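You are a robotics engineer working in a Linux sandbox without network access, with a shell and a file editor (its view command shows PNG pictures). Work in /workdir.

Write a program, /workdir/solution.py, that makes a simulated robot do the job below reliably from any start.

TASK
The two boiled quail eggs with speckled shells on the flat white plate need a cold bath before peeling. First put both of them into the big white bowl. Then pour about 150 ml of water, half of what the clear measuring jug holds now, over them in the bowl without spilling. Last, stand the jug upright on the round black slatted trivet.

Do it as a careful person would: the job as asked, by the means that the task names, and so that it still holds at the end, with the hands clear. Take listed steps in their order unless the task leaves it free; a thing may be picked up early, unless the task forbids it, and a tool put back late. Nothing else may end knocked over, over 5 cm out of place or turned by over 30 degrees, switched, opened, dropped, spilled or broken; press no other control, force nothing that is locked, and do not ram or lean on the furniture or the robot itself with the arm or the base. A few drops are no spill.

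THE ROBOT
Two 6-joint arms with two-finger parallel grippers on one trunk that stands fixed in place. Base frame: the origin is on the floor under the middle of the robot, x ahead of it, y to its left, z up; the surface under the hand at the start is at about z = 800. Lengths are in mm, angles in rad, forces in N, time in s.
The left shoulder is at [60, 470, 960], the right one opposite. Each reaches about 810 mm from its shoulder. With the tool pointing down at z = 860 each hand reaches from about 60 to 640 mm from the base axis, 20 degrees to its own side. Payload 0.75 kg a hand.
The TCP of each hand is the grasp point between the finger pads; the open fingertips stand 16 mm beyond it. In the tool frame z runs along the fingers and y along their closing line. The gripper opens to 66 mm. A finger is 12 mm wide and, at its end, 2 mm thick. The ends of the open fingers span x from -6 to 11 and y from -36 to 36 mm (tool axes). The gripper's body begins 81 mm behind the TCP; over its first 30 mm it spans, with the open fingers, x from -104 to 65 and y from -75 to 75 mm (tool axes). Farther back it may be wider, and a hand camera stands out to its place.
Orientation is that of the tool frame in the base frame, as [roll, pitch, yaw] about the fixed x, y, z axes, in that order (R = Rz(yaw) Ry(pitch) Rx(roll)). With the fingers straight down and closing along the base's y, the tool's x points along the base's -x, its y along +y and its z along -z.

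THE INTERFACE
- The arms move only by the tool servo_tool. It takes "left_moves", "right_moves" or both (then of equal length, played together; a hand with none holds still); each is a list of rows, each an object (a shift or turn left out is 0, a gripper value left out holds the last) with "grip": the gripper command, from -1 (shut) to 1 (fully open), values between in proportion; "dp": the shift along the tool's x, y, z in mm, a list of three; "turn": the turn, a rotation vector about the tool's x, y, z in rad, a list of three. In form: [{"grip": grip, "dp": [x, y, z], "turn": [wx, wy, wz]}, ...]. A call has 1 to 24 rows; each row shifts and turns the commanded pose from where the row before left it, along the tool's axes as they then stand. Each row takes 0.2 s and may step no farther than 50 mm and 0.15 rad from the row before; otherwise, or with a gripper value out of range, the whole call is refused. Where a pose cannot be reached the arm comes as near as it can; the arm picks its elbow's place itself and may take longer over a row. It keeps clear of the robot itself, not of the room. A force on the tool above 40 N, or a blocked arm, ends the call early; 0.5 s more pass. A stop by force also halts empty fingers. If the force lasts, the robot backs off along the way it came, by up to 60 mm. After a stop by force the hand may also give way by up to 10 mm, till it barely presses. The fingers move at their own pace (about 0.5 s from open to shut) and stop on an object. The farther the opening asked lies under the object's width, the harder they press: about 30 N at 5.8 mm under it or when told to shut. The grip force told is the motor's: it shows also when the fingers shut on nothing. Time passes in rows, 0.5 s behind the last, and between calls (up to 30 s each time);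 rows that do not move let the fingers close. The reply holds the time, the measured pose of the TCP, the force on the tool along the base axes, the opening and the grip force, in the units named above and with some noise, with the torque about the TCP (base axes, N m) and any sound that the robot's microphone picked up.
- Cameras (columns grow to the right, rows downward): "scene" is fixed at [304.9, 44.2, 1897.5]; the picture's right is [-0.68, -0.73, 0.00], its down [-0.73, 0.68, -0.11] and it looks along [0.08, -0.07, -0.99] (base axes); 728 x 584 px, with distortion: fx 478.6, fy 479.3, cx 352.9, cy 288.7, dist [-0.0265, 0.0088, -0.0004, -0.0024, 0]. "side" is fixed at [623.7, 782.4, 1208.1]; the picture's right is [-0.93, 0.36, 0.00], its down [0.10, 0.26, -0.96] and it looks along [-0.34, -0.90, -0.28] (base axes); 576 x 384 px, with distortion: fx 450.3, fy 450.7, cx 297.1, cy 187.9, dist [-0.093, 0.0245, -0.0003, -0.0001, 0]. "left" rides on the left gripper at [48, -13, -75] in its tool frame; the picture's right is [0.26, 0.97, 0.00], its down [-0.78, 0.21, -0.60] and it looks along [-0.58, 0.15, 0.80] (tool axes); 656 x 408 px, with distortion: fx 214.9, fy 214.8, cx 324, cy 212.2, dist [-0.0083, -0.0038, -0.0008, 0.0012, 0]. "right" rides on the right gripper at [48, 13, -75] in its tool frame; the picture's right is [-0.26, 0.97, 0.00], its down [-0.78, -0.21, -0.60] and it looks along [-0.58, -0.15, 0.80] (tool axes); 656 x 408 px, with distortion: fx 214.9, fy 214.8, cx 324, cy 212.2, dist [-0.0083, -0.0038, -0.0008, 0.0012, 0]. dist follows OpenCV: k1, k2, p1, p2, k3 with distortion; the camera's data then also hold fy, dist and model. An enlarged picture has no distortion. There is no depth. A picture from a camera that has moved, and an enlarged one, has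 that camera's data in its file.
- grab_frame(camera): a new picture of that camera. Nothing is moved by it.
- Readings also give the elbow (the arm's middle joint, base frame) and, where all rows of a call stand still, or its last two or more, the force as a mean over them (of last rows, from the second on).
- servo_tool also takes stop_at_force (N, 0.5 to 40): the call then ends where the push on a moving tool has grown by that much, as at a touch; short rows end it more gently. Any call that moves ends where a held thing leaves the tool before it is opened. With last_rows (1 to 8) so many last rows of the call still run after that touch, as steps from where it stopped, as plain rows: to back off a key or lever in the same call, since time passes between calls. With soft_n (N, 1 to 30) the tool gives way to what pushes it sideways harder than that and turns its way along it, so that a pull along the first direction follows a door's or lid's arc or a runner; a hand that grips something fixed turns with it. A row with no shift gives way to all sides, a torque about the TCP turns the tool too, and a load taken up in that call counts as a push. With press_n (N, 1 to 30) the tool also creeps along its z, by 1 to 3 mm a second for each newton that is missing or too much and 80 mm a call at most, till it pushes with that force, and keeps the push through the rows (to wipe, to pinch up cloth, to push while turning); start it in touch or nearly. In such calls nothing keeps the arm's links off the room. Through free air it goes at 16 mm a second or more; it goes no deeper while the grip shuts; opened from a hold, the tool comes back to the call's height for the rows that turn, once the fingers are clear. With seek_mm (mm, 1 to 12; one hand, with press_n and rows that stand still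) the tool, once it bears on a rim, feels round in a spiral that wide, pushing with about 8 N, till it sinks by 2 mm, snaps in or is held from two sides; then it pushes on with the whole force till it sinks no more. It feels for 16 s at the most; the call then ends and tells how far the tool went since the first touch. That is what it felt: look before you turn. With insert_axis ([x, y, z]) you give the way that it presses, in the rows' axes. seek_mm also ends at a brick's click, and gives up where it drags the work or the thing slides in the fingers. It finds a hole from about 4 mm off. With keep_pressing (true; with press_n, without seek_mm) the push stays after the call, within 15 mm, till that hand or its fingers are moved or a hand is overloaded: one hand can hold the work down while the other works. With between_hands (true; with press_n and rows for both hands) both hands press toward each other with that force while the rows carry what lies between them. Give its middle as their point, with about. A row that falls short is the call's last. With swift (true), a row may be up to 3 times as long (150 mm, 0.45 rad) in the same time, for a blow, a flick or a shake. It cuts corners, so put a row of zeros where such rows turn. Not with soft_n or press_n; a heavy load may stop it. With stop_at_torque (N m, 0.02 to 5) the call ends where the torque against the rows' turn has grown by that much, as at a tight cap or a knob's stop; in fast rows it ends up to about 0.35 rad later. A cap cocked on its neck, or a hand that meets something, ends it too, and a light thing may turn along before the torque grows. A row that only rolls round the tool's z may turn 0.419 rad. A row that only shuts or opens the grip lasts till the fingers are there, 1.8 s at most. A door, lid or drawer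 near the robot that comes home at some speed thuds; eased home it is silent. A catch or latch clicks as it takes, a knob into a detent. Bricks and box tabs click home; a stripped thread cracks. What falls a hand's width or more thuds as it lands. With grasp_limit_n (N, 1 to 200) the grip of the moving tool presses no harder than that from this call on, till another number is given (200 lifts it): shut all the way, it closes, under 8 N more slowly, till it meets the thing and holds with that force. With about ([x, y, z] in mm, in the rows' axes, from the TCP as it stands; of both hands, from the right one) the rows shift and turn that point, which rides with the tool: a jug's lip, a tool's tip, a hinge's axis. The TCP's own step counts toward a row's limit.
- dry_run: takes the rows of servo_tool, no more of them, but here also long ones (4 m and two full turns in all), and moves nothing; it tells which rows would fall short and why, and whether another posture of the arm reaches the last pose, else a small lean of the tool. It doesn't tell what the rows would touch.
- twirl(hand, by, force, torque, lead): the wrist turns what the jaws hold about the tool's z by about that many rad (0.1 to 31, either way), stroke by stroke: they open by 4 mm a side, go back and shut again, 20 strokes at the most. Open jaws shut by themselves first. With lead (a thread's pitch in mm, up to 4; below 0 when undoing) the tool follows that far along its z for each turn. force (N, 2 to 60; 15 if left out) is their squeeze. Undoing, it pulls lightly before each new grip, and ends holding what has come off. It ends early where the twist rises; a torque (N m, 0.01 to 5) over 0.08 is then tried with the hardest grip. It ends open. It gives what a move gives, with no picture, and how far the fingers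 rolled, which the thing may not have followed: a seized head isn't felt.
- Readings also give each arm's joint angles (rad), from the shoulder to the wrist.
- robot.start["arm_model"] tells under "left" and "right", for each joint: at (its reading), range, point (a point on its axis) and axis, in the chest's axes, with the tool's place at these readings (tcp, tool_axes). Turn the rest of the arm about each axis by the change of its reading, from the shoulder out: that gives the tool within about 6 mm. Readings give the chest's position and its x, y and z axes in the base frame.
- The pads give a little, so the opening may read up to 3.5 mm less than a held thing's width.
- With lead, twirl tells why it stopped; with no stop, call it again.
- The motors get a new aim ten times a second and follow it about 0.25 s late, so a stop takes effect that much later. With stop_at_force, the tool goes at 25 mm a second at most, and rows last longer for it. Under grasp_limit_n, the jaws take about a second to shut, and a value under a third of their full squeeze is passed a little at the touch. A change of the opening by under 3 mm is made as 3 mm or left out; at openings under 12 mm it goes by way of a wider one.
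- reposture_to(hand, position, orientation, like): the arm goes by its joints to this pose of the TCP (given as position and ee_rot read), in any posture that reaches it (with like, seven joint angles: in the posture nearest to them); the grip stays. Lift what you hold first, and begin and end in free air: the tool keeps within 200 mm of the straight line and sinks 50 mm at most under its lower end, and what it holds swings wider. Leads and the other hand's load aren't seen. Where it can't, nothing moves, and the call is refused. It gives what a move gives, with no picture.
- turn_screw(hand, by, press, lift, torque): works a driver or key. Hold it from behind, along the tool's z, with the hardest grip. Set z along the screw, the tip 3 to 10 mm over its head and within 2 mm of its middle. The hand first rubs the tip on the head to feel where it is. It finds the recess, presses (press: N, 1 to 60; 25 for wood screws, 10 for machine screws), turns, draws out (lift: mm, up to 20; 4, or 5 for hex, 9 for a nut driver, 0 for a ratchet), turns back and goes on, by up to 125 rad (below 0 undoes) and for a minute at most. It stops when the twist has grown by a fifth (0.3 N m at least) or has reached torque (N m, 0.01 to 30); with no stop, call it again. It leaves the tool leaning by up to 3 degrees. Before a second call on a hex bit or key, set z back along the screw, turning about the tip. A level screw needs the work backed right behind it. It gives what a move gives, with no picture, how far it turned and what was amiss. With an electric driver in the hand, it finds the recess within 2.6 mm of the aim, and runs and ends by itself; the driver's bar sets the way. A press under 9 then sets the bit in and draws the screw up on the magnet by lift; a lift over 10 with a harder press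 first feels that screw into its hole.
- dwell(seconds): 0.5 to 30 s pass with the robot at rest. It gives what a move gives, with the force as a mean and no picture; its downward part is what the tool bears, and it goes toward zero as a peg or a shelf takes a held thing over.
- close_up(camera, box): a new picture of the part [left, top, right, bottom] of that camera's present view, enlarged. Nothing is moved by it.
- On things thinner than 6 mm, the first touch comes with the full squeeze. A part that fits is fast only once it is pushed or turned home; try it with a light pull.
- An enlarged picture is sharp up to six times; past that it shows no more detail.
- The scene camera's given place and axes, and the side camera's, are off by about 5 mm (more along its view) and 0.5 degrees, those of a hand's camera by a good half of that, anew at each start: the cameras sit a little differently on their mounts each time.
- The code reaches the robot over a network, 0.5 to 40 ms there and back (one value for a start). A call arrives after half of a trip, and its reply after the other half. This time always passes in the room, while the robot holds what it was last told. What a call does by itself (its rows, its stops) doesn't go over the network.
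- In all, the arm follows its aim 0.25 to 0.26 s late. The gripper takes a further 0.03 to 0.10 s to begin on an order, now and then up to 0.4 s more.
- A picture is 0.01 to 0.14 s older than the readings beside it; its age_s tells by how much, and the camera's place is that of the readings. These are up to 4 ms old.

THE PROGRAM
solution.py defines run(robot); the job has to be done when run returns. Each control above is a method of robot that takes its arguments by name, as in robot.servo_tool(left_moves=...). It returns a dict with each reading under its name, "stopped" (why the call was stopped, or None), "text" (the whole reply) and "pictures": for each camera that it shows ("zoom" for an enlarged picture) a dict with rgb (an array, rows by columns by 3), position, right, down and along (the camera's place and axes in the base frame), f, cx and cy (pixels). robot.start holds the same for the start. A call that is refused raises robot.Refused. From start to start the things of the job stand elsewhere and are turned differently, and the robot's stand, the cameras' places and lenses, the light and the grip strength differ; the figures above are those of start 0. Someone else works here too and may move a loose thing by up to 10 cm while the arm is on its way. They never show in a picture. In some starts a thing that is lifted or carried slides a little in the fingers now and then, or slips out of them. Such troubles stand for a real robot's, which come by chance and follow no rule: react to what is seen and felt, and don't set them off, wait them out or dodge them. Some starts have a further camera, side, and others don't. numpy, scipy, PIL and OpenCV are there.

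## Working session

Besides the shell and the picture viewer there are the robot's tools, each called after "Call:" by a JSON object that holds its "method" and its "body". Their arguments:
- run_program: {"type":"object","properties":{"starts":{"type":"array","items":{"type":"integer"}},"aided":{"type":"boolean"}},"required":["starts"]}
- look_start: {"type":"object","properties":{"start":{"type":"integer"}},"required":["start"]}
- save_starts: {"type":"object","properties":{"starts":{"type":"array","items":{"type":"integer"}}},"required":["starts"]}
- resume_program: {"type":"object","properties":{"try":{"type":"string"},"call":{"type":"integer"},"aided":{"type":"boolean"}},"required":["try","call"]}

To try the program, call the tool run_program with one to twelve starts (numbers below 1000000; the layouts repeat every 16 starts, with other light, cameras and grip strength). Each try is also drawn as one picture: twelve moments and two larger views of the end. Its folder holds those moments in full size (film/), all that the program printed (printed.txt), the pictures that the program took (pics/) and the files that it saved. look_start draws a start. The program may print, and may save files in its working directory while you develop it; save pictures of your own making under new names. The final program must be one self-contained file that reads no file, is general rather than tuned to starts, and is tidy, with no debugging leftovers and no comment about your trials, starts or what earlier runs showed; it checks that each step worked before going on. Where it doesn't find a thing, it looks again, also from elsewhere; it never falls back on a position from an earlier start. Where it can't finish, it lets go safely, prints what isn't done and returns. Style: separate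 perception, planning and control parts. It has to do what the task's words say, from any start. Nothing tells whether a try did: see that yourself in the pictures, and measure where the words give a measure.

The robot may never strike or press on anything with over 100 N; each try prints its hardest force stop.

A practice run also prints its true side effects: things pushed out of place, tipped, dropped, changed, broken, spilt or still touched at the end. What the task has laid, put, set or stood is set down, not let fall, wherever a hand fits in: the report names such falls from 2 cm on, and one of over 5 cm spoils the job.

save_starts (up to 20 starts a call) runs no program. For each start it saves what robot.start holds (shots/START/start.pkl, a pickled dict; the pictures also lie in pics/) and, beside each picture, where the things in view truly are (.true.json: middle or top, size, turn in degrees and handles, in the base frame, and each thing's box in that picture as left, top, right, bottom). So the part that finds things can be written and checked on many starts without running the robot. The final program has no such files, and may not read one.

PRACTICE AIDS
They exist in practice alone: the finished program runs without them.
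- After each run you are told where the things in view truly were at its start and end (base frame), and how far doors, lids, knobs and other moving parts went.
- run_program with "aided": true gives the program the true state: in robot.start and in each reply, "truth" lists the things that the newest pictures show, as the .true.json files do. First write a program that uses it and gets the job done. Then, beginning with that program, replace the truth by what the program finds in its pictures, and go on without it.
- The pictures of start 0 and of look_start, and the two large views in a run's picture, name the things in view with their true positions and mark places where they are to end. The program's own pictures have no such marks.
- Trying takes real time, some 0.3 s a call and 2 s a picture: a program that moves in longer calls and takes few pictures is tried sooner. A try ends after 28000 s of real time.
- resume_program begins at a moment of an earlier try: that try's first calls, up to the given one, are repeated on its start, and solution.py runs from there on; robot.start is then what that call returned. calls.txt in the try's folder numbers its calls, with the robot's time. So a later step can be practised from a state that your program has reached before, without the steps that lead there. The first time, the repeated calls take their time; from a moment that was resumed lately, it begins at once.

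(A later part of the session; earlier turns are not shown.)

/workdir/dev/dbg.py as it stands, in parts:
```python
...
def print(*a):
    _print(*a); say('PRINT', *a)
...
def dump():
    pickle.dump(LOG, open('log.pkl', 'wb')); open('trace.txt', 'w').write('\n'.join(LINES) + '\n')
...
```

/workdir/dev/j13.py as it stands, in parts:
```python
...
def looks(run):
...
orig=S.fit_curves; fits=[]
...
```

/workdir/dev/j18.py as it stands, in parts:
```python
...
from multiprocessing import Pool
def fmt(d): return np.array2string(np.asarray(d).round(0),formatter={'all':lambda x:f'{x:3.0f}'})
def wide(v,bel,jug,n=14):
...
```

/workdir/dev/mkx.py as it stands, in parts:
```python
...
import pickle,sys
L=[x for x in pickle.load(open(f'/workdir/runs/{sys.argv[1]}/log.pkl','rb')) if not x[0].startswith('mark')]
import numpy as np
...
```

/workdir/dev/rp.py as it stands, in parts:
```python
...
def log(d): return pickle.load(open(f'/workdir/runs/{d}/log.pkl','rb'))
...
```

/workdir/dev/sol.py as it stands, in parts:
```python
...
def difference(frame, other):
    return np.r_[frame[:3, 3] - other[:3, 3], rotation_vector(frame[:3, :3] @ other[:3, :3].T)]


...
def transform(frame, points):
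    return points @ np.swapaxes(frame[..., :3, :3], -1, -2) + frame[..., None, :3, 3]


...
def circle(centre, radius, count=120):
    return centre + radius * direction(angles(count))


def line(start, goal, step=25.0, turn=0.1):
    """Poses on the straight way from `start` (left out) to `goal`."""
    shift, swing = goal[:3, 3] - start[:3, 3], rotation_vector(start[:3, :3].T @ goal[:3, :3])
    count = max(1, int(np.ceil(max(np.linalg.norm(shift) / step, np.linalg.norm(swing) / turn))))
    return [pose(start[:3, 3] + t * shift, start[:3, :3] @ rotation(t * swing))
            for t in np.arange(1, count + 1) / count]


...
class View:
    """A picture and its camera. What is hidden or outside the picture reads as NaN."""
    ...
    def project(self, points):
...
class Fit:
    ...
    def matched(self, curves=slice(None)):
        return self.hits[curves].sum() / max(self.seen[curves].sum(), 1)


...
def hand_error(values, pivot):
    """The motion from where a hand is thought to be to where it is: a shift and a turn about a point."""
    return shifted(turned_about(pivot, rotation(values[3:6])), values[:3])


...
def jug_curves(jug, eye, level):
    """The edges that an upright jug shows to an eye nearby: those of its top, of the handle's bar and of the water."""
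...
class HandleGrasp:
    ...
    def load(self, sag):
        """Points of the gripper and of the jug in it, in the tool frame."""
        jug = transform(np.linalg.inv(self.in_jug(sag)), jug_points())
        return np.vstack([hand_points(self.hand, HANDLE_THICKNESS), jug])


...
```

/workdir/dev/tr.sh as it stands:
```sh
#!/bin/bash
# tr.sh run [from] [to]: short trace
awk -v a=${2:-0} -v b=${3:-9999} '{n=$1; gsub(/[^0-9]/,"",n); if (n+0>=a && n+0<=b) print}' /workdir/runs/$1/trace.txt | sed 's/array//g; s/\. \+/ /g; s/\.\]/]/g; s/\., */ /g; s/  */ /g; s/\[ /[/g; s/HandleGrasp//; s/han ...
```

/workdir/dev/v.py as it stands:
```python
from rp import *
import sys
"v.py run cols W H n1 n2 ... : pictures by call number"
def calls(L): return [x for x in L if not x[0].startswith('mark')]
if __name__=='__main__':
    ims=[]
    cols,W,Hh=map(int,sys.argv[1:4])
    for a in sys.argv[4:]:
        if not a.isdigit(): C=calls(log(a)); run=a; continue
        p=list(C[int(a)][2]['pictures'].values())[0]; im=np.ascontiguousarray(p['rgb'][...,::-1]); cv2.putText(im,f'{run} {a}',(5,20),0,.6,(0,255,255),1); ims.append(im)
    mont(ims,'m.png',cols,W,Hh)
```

View /workdir/dev/m.png

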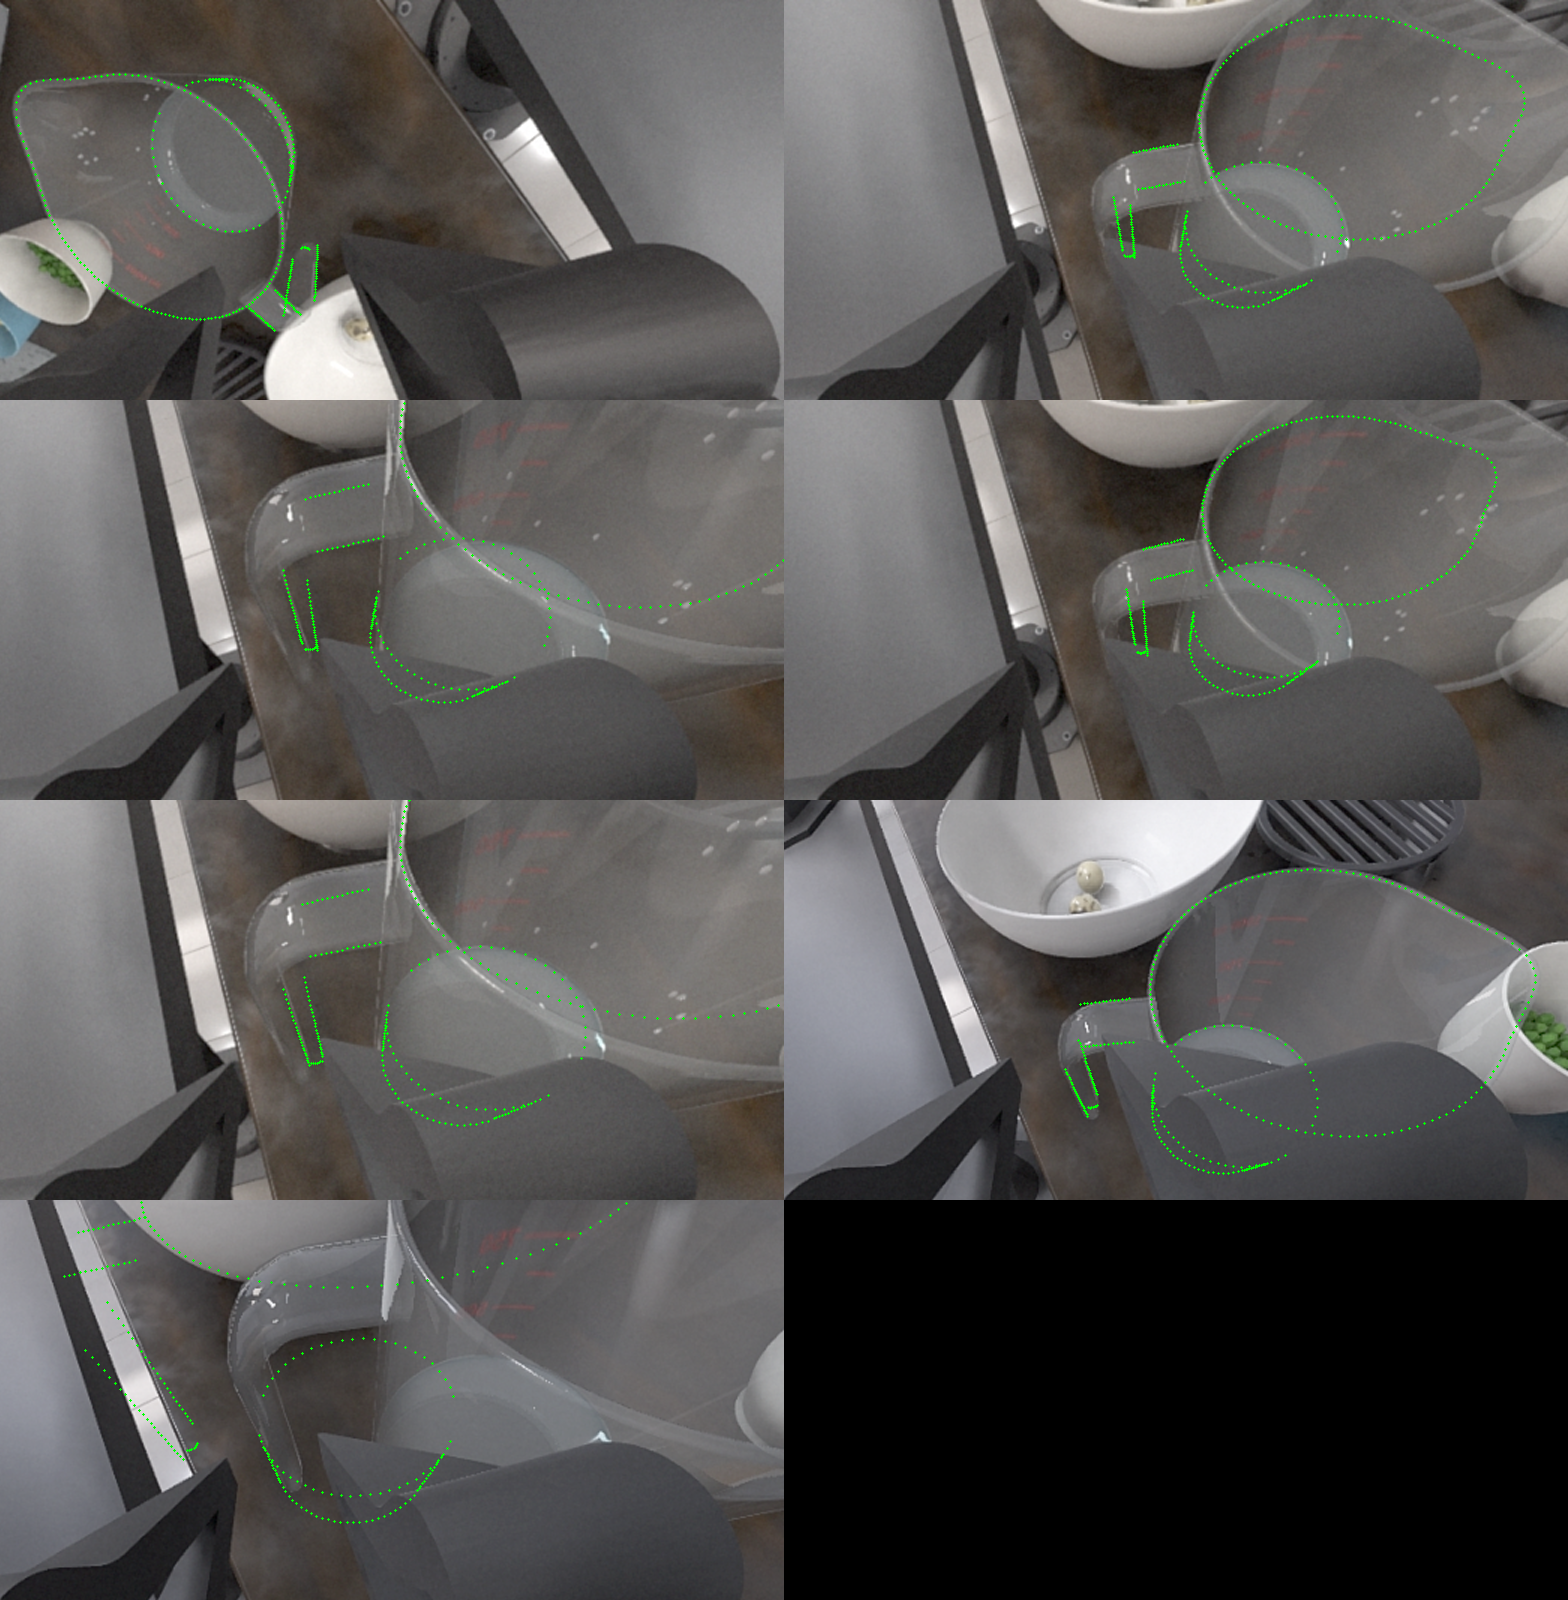

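```bash
cd /workdir/dev && ./tr.sh 036_start231 1 400 | tail -120; cat /workdir/runs/036_start231/printed.txt | tail -20
```

```text
[2] seat left True [0.1 -1.2 0.3]
[4] seat right True [-0.3 1.8 -1.2]
[9] SURVEY bowl [358 -36 898] plate [366 204 818] trivet [584 -101 818] jug [330 -305 800] -80 eggs [([365 199]), ([313 181])] cups 2
[9] PICK left [365 199 819] -3.08 0
[12] error left [-14.3 -3.1 -3.3] [3.8 -1.7 -0.1] at [349 193 954]
[12] egg shift [-0.8 -1.8 0 ] -2
[14] reach [363 197 870] miss [-0.4 1.6 -1.8] [0.3 0.3 0 ] lag [-1 4 -7] w 44.0
[15] egg shift [0.3 -3.8 0 ] -4
[17] reach [363 193 852] miss [0.2 -2 2.7] [-0.1 -0.5 0 ] lag [-2 1 -6] w 44.0
[19] reach [363 193 828] miss [-0.8 1.3 -0.4] [-0.1 0.1 0.1] lag [-3 3 -8] w 44.0
[21] closed 25.8
[22] reach [362 192 950] miss [3.1 -2 5.6] [-0.8 -1.7 0.2] lag [2 -2 13] w 25.8
[24] error left [-12.1 7.7 -4.4] [-0.2 -1.5 -0 ] at [354 -44 1011]
[26] reach [369 -55 944] miss [0.7 1.3 -1.8] [-0 0.3 0 ] lag [3 1 -9] w 25.8
[27] bowl moved False
[30] reach [369 -55 850] miss [-0.6 -0.6 0 ] [-0.1 0 0.1] lag [1 2 -9] w 25.8
[32] reach [369 -55 832] miss [-0.6 -0.5 -0.2] [0.2 -0.1 0 ] lag [-1 2 -9] w 25.8
[34] reach [369 -54 950] miss [0.9 -1 16.3] [-2.2 -1.4 -0 ] lag [1 -1 21] w 37.7
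[40] SURVEY bowl [358 -36 898] plate [366 204 818] trivet [583 -101 818] jug [330 -305 800] -80 eggs [([378 -64]), ([313 181])] cups 2
[40] PICK left [313 181 819] 0.72 0
[44] error left [-8.6 6.3 -2.4] [1.1 -0.6 -0.1] at [311 188 955]
[44] egg shift [-0 0.6 0 ] 3
[46] reach [315 183 870] miss [0.9 2.4 -1.4] [0.3 0.3 0.2] lag [-0 4 -7] w 43.7
[47] egg shift [2.3 1 0 ] -2
[48] reach [317 184 852] miss [-0.9 0.5 -1.4] [0.4 0.1 0.1] lag [-1 5 -8] w 43.7
[50] reach [317 184 828] miss [-1 -0.4 -0.3] [-0.1 -0.1 -0.2] lag [-2 4 -8] w 43.7
[52] closed 26.0
[53] reach [318 185 950] miss [1.3 -0.3 3.3] [-0.9 -1.2 0.1] lag [1 -0 11] w 26.0
[55] error left [-8.4 4.6 -4.9] [1.1 -2.1 -0.2] at [325 12 1000]
[57] reach [347 -18 944] miss [2 -4.3 -0.1] [0.2 0.1 -0.2] lag [4 -3 -3] w 26.0
[58] bowl moved False
[61] reach [347 -18 850] miss [-1.3 1.1 -2.3] [0 -0.1 0.1] lag [0 1 4] w 26.0
[64] reach [347 -18 832] miss [-0.7 0.6 -2.3] [0.5 0.2 -0.1] lag [-1 2 -1] w 26.0
[66] reach [341 -7 945] miss [0.3 -0.5 14.5] [-2.1 -1.2 0 ] lag [0 -0 20] w 37.9
[67] reach [336 1 947] miss [0.2 0.2 -6.4] [-1.2 -0.8 0.2] lag [0 0 14] w 37.9
[74] SURVEY bowl [358 -36 898] plate [366 204 818] trivet [584 -101 818] jug [330 -305 800] -80 eggs [([378 -64]), ([340 -19])] cups 2
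[74] PLAN 1.26 ('right', side=1, pitch=0.87, skew=0.0, flip=False) pour 15 rest [584 -101 818] 20 h 935.0
[77] error right [-8 13.9 5.9] [1.6 -4.2 2.8] at [186 -218 1080]
[77] content 312
[78] reach [265 -221 1019] miss [2.4 0.6 -5.7] [-1.1 -0.2 -0.1] lag [2 0 -5] w 28.0
[80] reach [265 -221 929] miss [-2 0.5 0.5] [-0.2 0.4 0.4] lag [-1 0 -6] w 28.0
[81] error right [-14.3 23.5 3.5] [0.5 -3.7 3.3] at [261 -212 926]
[81] content 312
[85] reach [312 -212 889] miss [-0.6 -0.7 -1 ] [0.3 0.4 -0.5] lag [2 1 -5] w 28.0
[87] closed 9.8
[88] reach [312 -212 924] miss [3.6 3.2 -0.5] [0.1 -1.6 0.8] lag [3 3 12] w 9.9
[89] STOP stopped in row 8 (right hand): the held thing left the tool; the commanded pose is now the measured one
[89] PRINT AGAIN the right arm was stopped.
[97] SURVEY bowl [358 -36 898] plate [366 204 818] trivet [584 -101 818] jug [336 -267 800] -97 eggs [([378 -64]), ([340 -19])] cups 2
[97] PLAN 6.92 TURN right 90 to -7 at [290 -233 936]
[101] error right [-6.1 7.8 -0.8] [-1.3 -4.7 2.5] at [282 -224 1010]
[101] content 313
[103] reach [290 -233 974] miss [0.1 -0.4 -0.6] [-0.1 0 0 ] lag [-1 -1 -5] w 40.0
[105] reach [290 -233 936] miss [-1 -0.7 -0.3] [-0.1 -0.1 0.2] lag [-2 -2 -6] w 40.0
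[107] closed 3.6
[111] reach [300 -313 1006] miss [-0.4 -0.3 1.1] [0.4 -1.3 -0.4] lag [-0 -0 9] w 39.9
[118] SURVEY bowl [358 -36 898] plate [366 204 818] trivet [583 -101 818] jug [334 -272 800] -9 eggs [([378 -64]), ([340 -19])] cups 2
[118] PLAN 1.04 ('right', side=1, pitch=0.96, skew=0.0, flip=False) pour 30 rest [583 -101 818] 20 h 935.0
[122] error right [-14.7 2 -15.2] [-4.7 -0.7 -1 ] at [208 -377 1055]
[122] content 313
[123] reach [233 -309 1015] miss [-0.6 1.8 -3 ] [-0.1 0.4 -0.5] lag [-0 1 -2] w 27.9
[125] reach [233 -309 925] miss [-0 -1.1 1.1] [-0.3 -0.1 -0.1] lag [-3 -1 -3] w 27.9
[126] let go at [334 -272 800] lag [-3 -1 -3] 
[129] reach [233 -309 925] miss [0.6 -0.2 -1.8] [-0.3 -0.3 -0.1] lag [3 -0 3] w 27.9
[130] reach [233 -309 975] miss [-0.2 0.7 2.9] [0.1 0.2 0.2] lag [2 0 5] w 27.9
[130] PRINT AGAIN the jug is not to be seen where it was.
[138] SURVEY bowl [358 -36 898] plate [366 204 818] trivet [584 -101 818] jug [334 -272 800] -9 eggs [([378 -64]), ([340 -19])] cups 2
[138] PLAN 1.16 ('right', side=1, pitch=0.87, skew=0.0, flip=True) pour 15 rest [584 -101 818] 20 h 935.0
[142] error right [-21.9 -3 0.3] [-4.6 1 0.3] at [211 -308 980]
[142] content 313
[143] reach [233 -305 979] miss [3.3 -0.2 1.5] [0.1 -0.1 -0.5] lag [3 -0 1] w 27.9
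[145] reach [233 -305 929] miss [-1.5 -0.1 -0.4] [-0.3 0.2 0.4] lag [-2 -0 -4] w 27.9
[146] let go at [334 -272 800] lag [-2 -0 -4] 
[149] reach [233 -305 929] miss [1.2 -0.2 -1.8] [-0.4 -0.3 -0.2] lag [3 -1 4] w 27.9
[150] reach [233 -305 979] miss [-2.2 1.2 2.4] [0.2 -0.1 0.7] lag [2 0 6] w 27.9
[150] PRINT AGAIN the jug is not to be seen where it was.
[159] SURVEY bowl [358 -36 898] plate [366 204 818] trivet [583 -101 818] jug [334 -272 800] -9 eggs [([378 -64]), ([340 -19])] cups 2
[159] PLAN 2.24 ('right', side=1, pitch=0.96, skew=0.0, flip=False) pour 30 rest [583 -101 818] 20 h 935.0
[163] error right [-14.6 2.2 -15.3] [-4.7 -0.6 -0.9] at [209 -377 1053]
[163] content 313
[164] reach [233 -309 1015] miss [1.3 1.8 -2.3] [-0.1 0.3 -0.5] lag [1 1 -2] w 27.9
[166] reach [233 -309 925] miss [-1.9 -0.7 0.3] [-0.1 0.2 0 ] lag [-3 -0 -4] w 27.9
[167] let go at [334 -272 800] lag [-3 -0 -4] 
[170] reach [233 -309 925] miss [0.3 -1.1 -2.7] [-0.5 -0.2 -0.4] lag [2 -2 2] w 27.9
[171] reach [233 -309 975] miss [-0.5 0.3 4.3] [0 -0.1 0.4] lag [2 -1 6] w 27.9
[171] PRINT AGAIN the jug is not to be seen where it was.
[179] SURVEY bowl [358 -36 898] plate [366 204 818] trivet [584 -101 818] jug [334 -272 800] -9 eggs [([378 -64]), ([340 -19])] cups 2
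[179] PLAN 2.36 ('right', side=1, pitch=0.87, skew=0.0, flip=True) pour 15 rest [584 -101 818] 20 h 935.0
[183] error right [-23.1 -3.1 1.4] [-4.3 1.4 -0.3] at [210 -307 979]
[183] content 313
[184] reach [233 -305 979] miss [3.5 -1 2.6] [-0 -0.5 -0.4] lag [3 -1 2] w 27.9
[186] reach [233 -305 929] miss [-1.1 -0.5 -1.6] [-0.2 0.5 -0.3] lag [-1 -1 -4] w 27.9
[187] let go at [334 -272 800] lag [-1 -1 -4] 
[190] reach [233 -305 929] miss [1.4 -0.6 -1.9] [-0.4 -0.5 -0.2] lag [2 -1 3] w 27.9
[191] reach [233 -305 979] miss [-0.2 0.6 3.3] [0.2 -0.3 -0 ] lag [2 -0 6] w 27.9
[191] PRINT AGAIN the jug is not to be seen where it was.
[200] SURVEY bowl [358 -36 898] plate [366 204 818] trivet [584 -101 818] jug [334 -272 800] -9 eggs [([378 -64]), ([340 -19])] cups 2
[200] PLAN 3.40 ('right', side=1, pitch=0.96, skew=0.0, flip=False) pour 30 rest [584 -101 818] 20 h 935.0
[204] error right [-14.3 1.4 -15.2] [-4.9 -0.6 -0.5] at [208 -376 1053]
[204] content 313
[205] reach [233 -309 1015] miss [1.1 1.8 -0.5] [0.1 0.5 -0.2] lag [1 1 -0] w 27.9
[207] reach [233 -309 925] miss [-1.8 -1.4 1.4] [-0.3 0 0 ] lag [-3 -2 0] w 27.9
[208] let go at [334 -272 800] lag [-3 -2 0] 
[211] reach [233 -309 925] miss [1.3 -1.5 -1 ] [-0.2 -0.4 -0.2] lag [1 -2 5] w 27.9
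[212] reach [233 -309 975] miss [0.9 1.2 2 ] [-0.2 -0.3 -0.3] lag [2 -1 6] w 27.9
[212] PRINT AGAIN the jug is not to be seen where it was.
[214] PRINT Not done: the water is not poured; the jug is not on the trivet.
Looking again, because the right arm was stopped.
Looking again, because the jug is not to be seen where it was.
Looking again, because the jug is not to be seen where it was.
Looking again, because the jug is not to be seen where it was.
Looking again, because the jug is not to be seen where it was.
Looking again, because the jug is not to be seen where it was.
Not done: the water is not poured; the jug is not on the trivet.
```

```bash
cd /workdir/dev && cat > j19.py <<'E'
from j13 import *
from scipy.optimize import least_squares
def fmt(d): return np.array2string(np.asarray(d).round(0),formatter={'all':lambda x:f'{x:3.0f}'})
Ls=[x for x in looks('036_start231') if x[2].eye[2]>x[4][2,3]+50]+[x for x in looks('036_start236') if x[2].eye[2]>x[4][2,3]+50]
import pickle; pickle.dump(Ls,open('/tmp/ls.pkl','wb'))
ims=[]
for i in (1,6):
    kw,p,v,rd,bel=Ls[i]
    im=cv2.resize(bgr(S.View(p),g=.7),None,fx=3,fy=3,interpolation=cv2.INTER_CUBIC)[:800]
    for x in range(0,656,50): cv2.putText(im,str(x),(x*3,15),0,.5,(0,255,255)); cv2.line(im,(x*3+1,0),(x*3+1,8),(0,255,255))
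    for y in range(0,260,50): cv2.putText(im,str(y),(0,y*3+5),0,.5,(0,255,255))
    ims.append(im)
cv2.imwrite('m.png',np.vstack(ims))
E
python j19.py
```

```text
(no output)
```

View /workdir/dev/m.png

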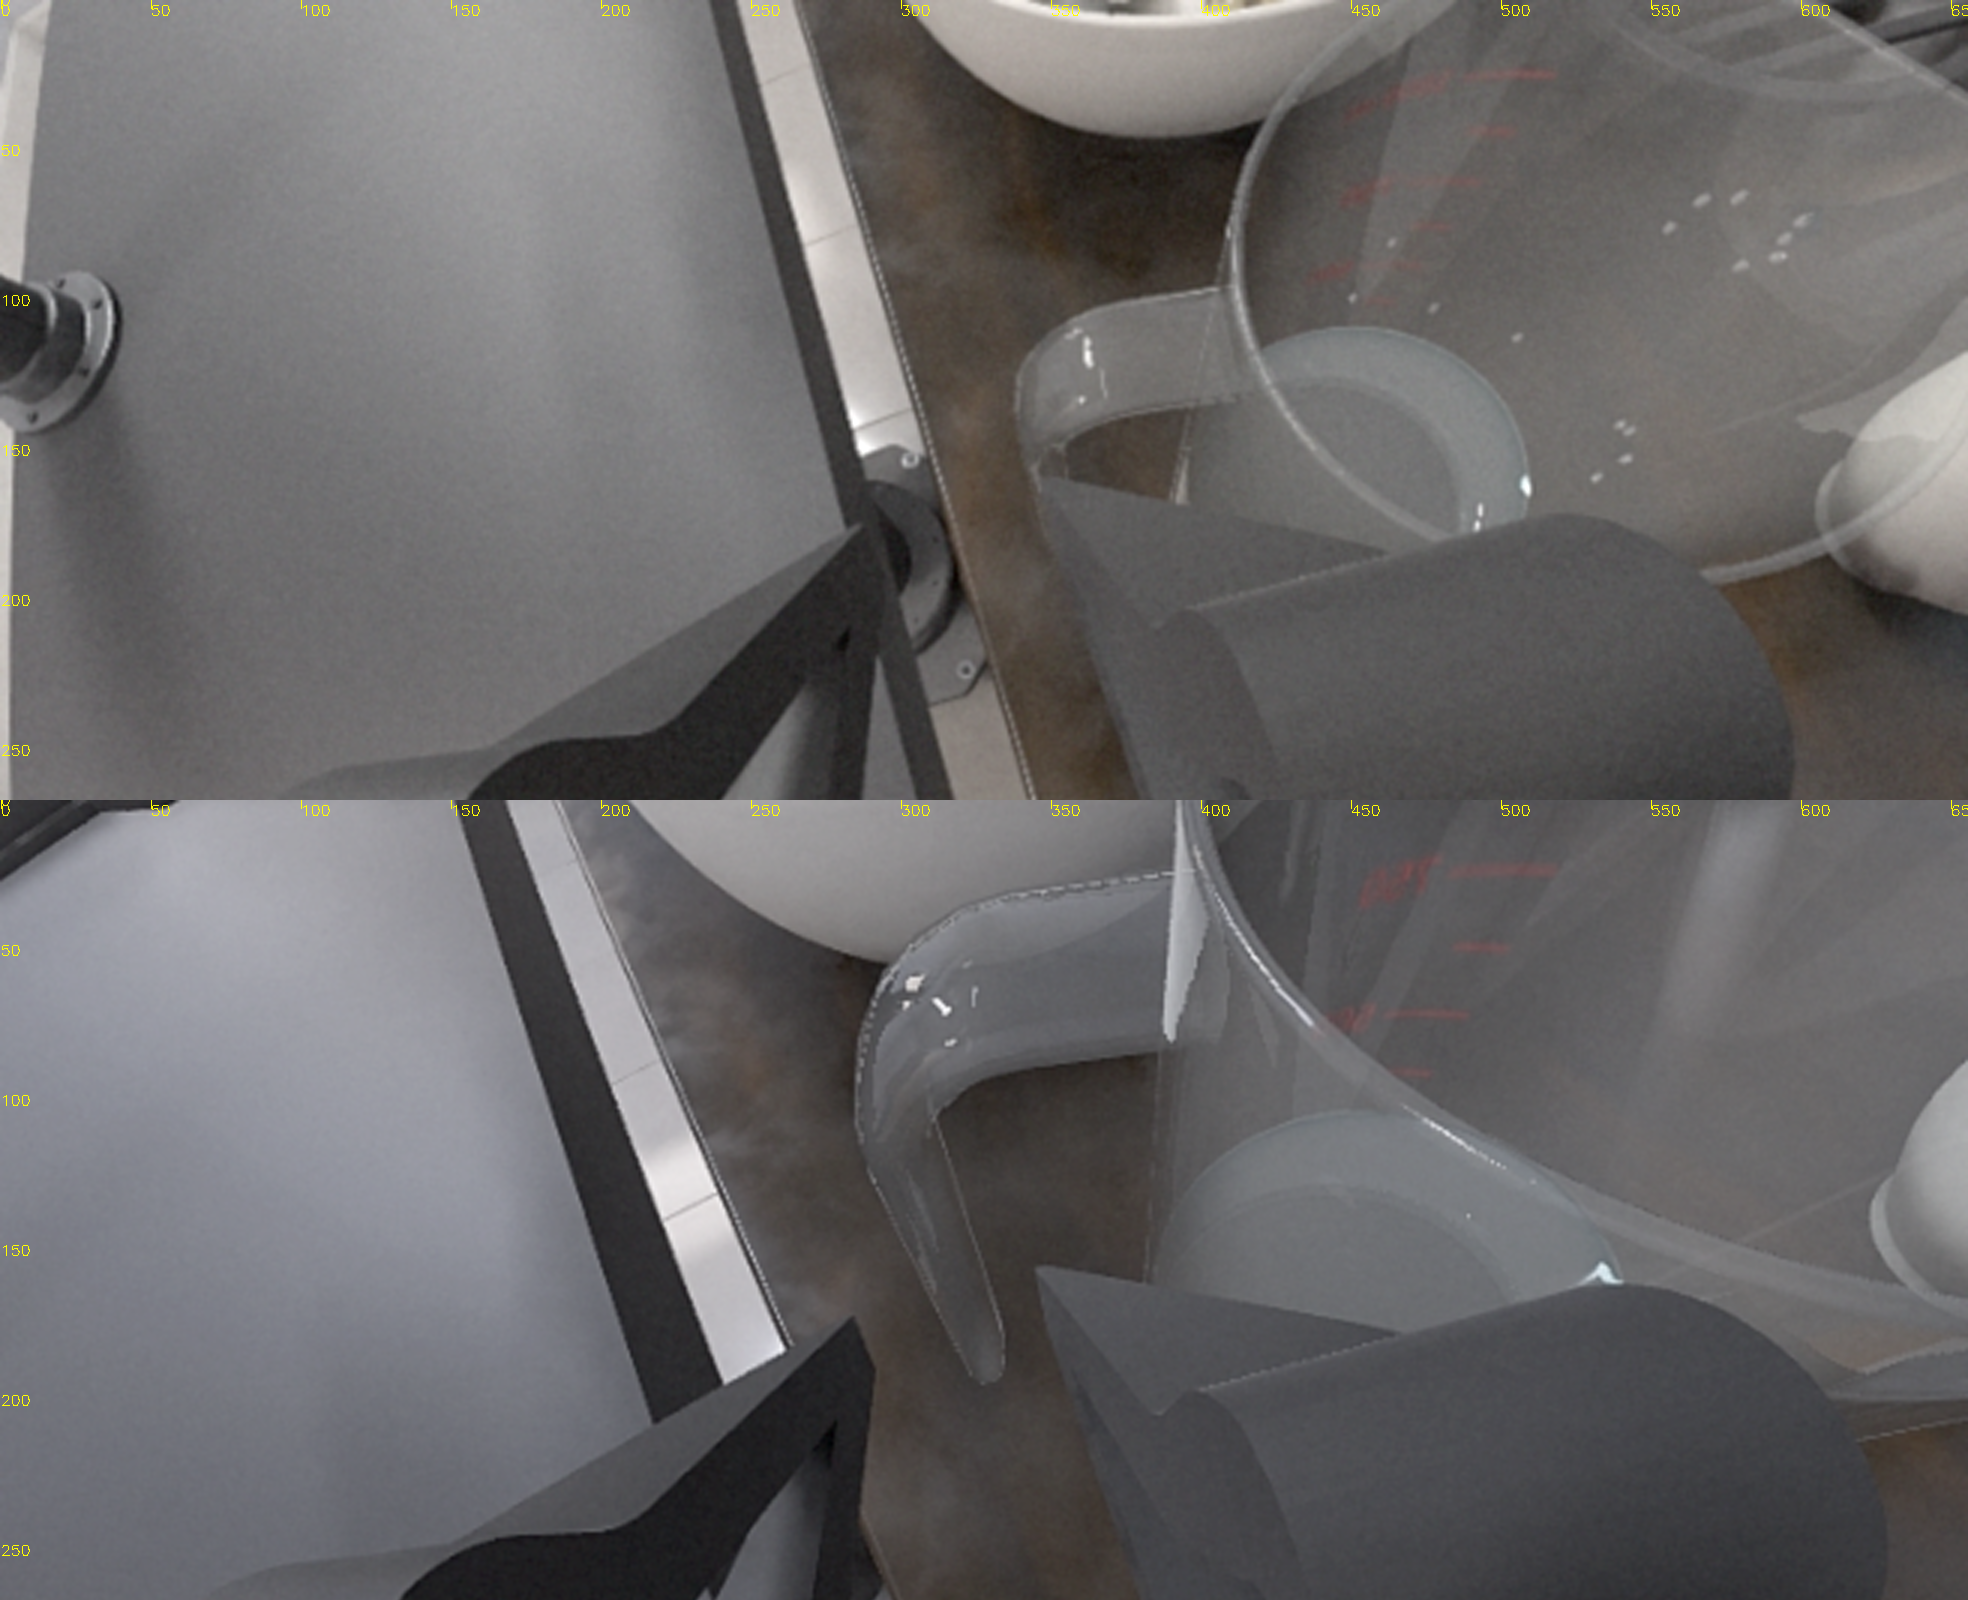

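```bash
cd /workdir/dev && cat > j20.py <<'E'
from j13 import *
import pickle
from scipy.optimize import least_squares
def fmt(d): return np.array2string(np.asarray(d).round(0),formatter={'all':lambda x:f'{x:3.0f}'})
Ls=pickle.load(open('/tmp/ls.pkl','rb'))
pts={1:{0:[(1345,10),(1280,100),(1235,230),(1265,380),(1340,470),(1430,535),(1720,577),(1830,550),(1930,480),(1840,25),(1960,105)],10:[(1270,345),(1350,325),(1450,355),(1510,420),(1530,490)]},
6:{0:[(1190,20),(1225,120),(1310,220),(1410,305),(1530,380),(1700,455),(1900,510)],10:[(1170,420),(1270,330),(1370,308),(1480,335),(1590,420)],3:[],4:[],5:[(990,583)]}}
def dist(q,c):
    a,e=c[:-1],np.diff(c,axis=0); t=np.clip(((q-a)*e).sum(1)/(e*e).sum(1),0,1); return np.linalg.norm(q-a-t[:,None]*e,axis=1).min()
ims=[]
for i in (1,6):
    kw,p,v,rd,bel=Ls[i]; jug=kw['world']['jug']; pivot=bel[:3,3]
    def curves(values): return S.jug_curves(np.linalg.inv(S.hand_error(values,pivot))@jug,v.eye,values[6])
    def res(x):
        cs=curves(x); return np.r_[[dist((np.array(q)-1)/3,v.project(cs[k])) for k in pts[i] for q in pts[i][k]],(x-[0,0,0,0,0,0,44.5])/[30,30,30,.1,.1,.1,2]]
    r=min((least_squares(res,np.r_[s,0,0,0,44.5],x_scale=[1,1,1,.01,.01,.01,1]) for s in ([0,0,0],[-10,0,-15],[0,10,-10])),key=lambda r:r.cost); x=r.x
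    m=S.hand_error(x,pivot); e=S.difference(m@bel,rd)
    print(i,r.cost,fmt(x[:3]),fmt(np.degrees(x[3:6])),x[6],'total',fmt(e[:3]),fmt(np.degrees(e[3:])),'eye in jug',fmt(S.transform(np.linalg.inv(jug)@m,v.eye)[0]))
    f=orig(v,curves,S.JUG_KINDS,x,(*S.HAND_SPREAD/2,3),(3,2,2),.8,.04); print(f.hits,f.seen,f.matched(),fmt(f.values[:3]))
    im=cv2.resize(bgr(S.View(p),g=.7),None,fx=3,fy=3,interpolation=cv2.INTER_CUBIC)[:800]
    for cu in curves(x):
        for q in v.project(cu): cv2.circle(im,tuple(np.clip(q*3+1,-9,9999).round().astype(int)),2,(0,255,0),-1)
    ims.append(im[:,700:])
cv2.imwrite('m.png',np.vstack(ims))
E
python j20.py
```

```text
1 15.569147737263297 [-12  -8 -19] [ -4  -3   7] 46.821877097205785 total [-12  -8 -19] [ -4  -3   7] eye in jug [-93 -77 249]
[58 12  0  1  2  0  0  0  0  0 15] [60 14 14  6  5  0  0  0  0  2 15] 0.7586206896551724 [-15  -4 -13]
6 327.761538354331 [  7  17 -22] [ -1  -5  -4] 46.89636426072933 total [  5   6 -10] [ -1  -4  -3] eye in jug [-79 -66 183]
[17  2 12 23 10  3  0  0  0  0 10] [23 14 14 24 19  7  0  0  0  0 12] 0.6814159292035398 [  2  12 -18]
```

View /workdir/dev/m.png

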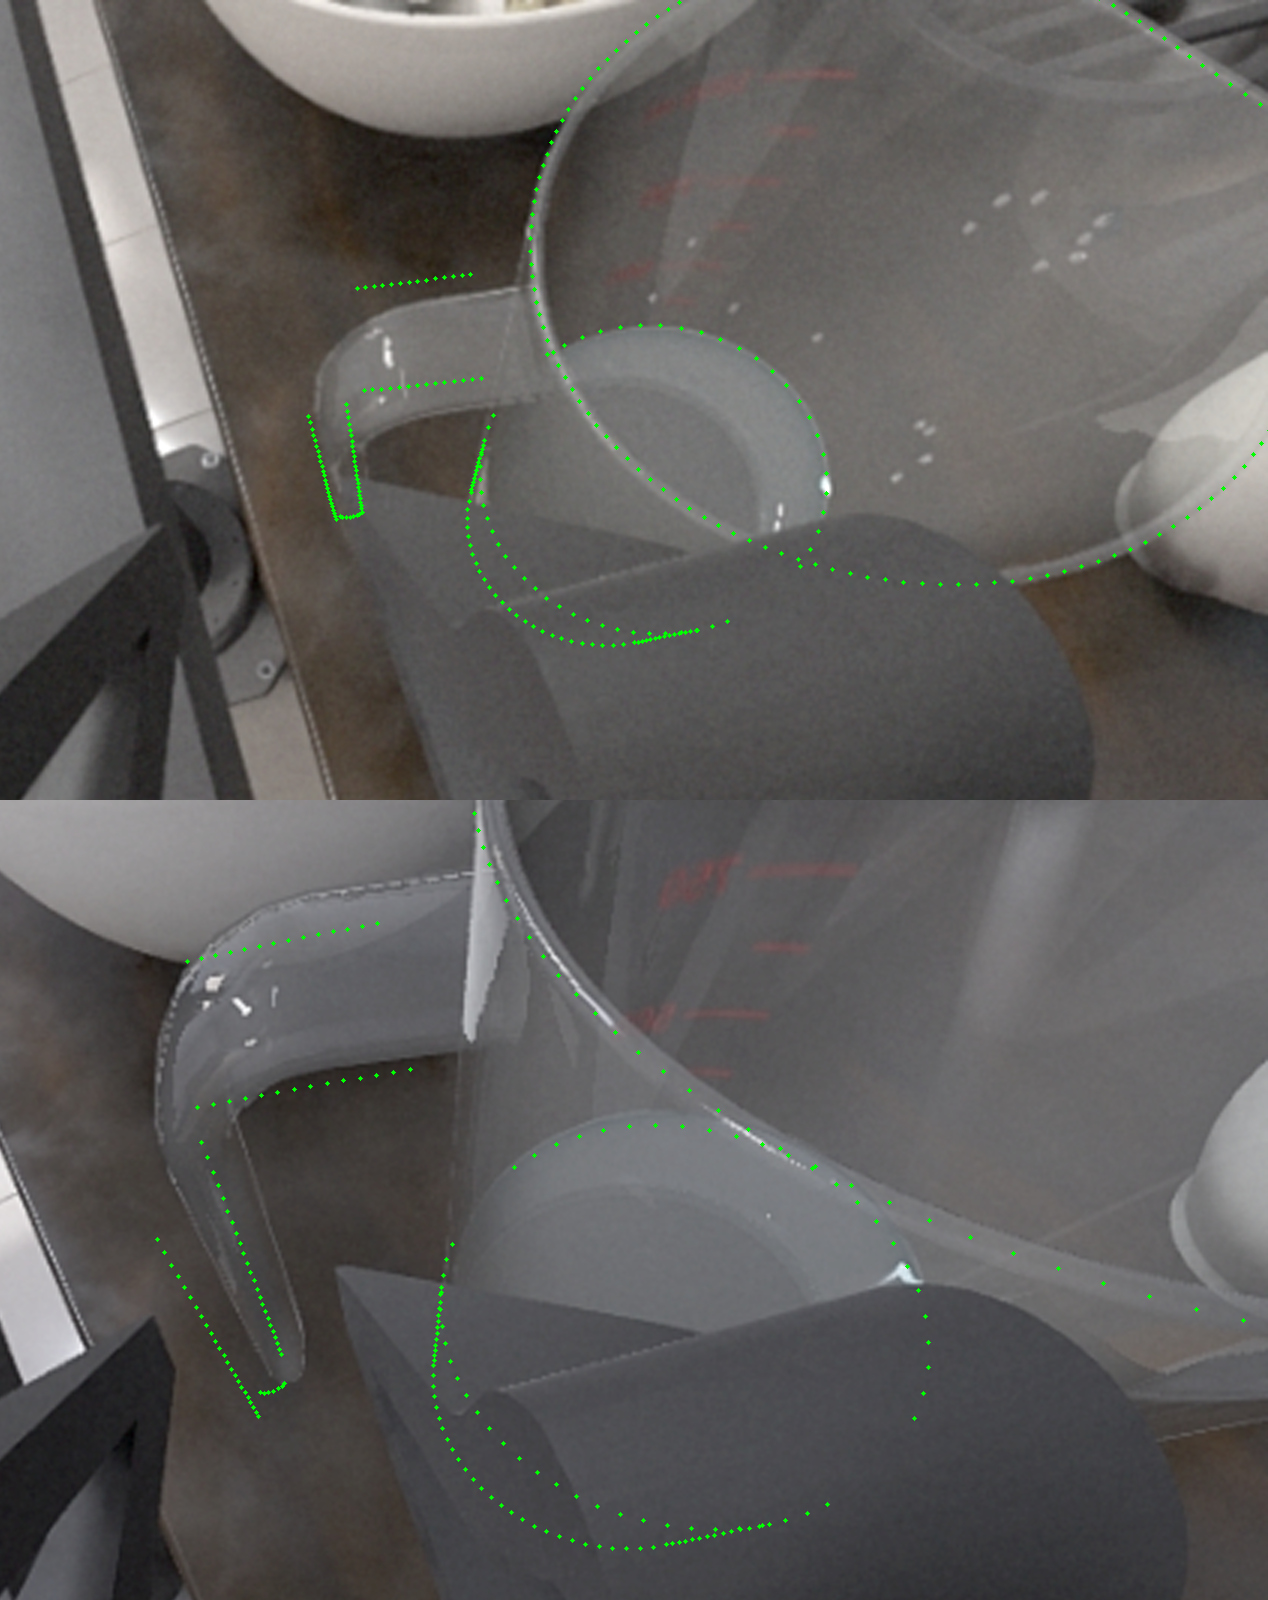

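```bash
cd /workdir/dev && cat > j21.py <<'E'
from j13 import *
import pickle
out=[]
for d in sorted(glob.glob('/workdir/runs/*')):
    run=os.path.basename(d)
    if int(run[:3])<26 or not os.path.exists(d+'/log.pkl'): continue
    try:
        for kw,p,v,rd,bel in looks(run):
            out.append(dict(run=run,afresh=kw['afresh'],jug=kw['world']['jug'],p=p,v=v,rd=rd,bel=bel,flip=bool(v.eye[2]>bel[2,3]+50)))
    except Exception as e: print(run,repr(e))
pickle.dump(out,open('/tmp/jl.pkl','wb'))
from collections import Counter
print(len(out),Counter((o['afresh'],o['flip']) for o in out))
print([o['run'][:3]+o['run'][9:] for o in out if o['flip'] and o['afresh']])
E
time python j21.py; cat v.py
```

```text
113 Counter({(True, False): 41, (False, False): 39, (True, True): 18, (False, True): 15})
['031105', '031108', '034208', '034210', '034216', '034218', '034224', '034226', '035225', '035225', '035225', '036230', '036231', '036231', '036231', '036233', '036236', '036241']
from rp import *
import sys
"v.py run cols W H n1 n2 ... : pictures by call number"
def calls(L): return [x for x in L if not x[0].startswith('mark')]
if __name__=='__main__':
    ims=[]
    cols,W,Hh=map(int,sys.argv[1:4])
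    for a in sys.argv[4:]:
        if not a.isdigit(): C=calls(log(a)); run=a; continue
        p=list(C[int(a)][2]['pictures'].values())[0]; im=np.ascontiguousarray(p['rgb'][...,::-1]); cv2.putText(im,f'{run} {a}',(5,20),0,.6,(0,255,255),1); ims.append(im)
    mont(ims,'m.png',cols,W,Hh)
real	0m25.446s
user	0m22.607s
sys	0m2.478s
```

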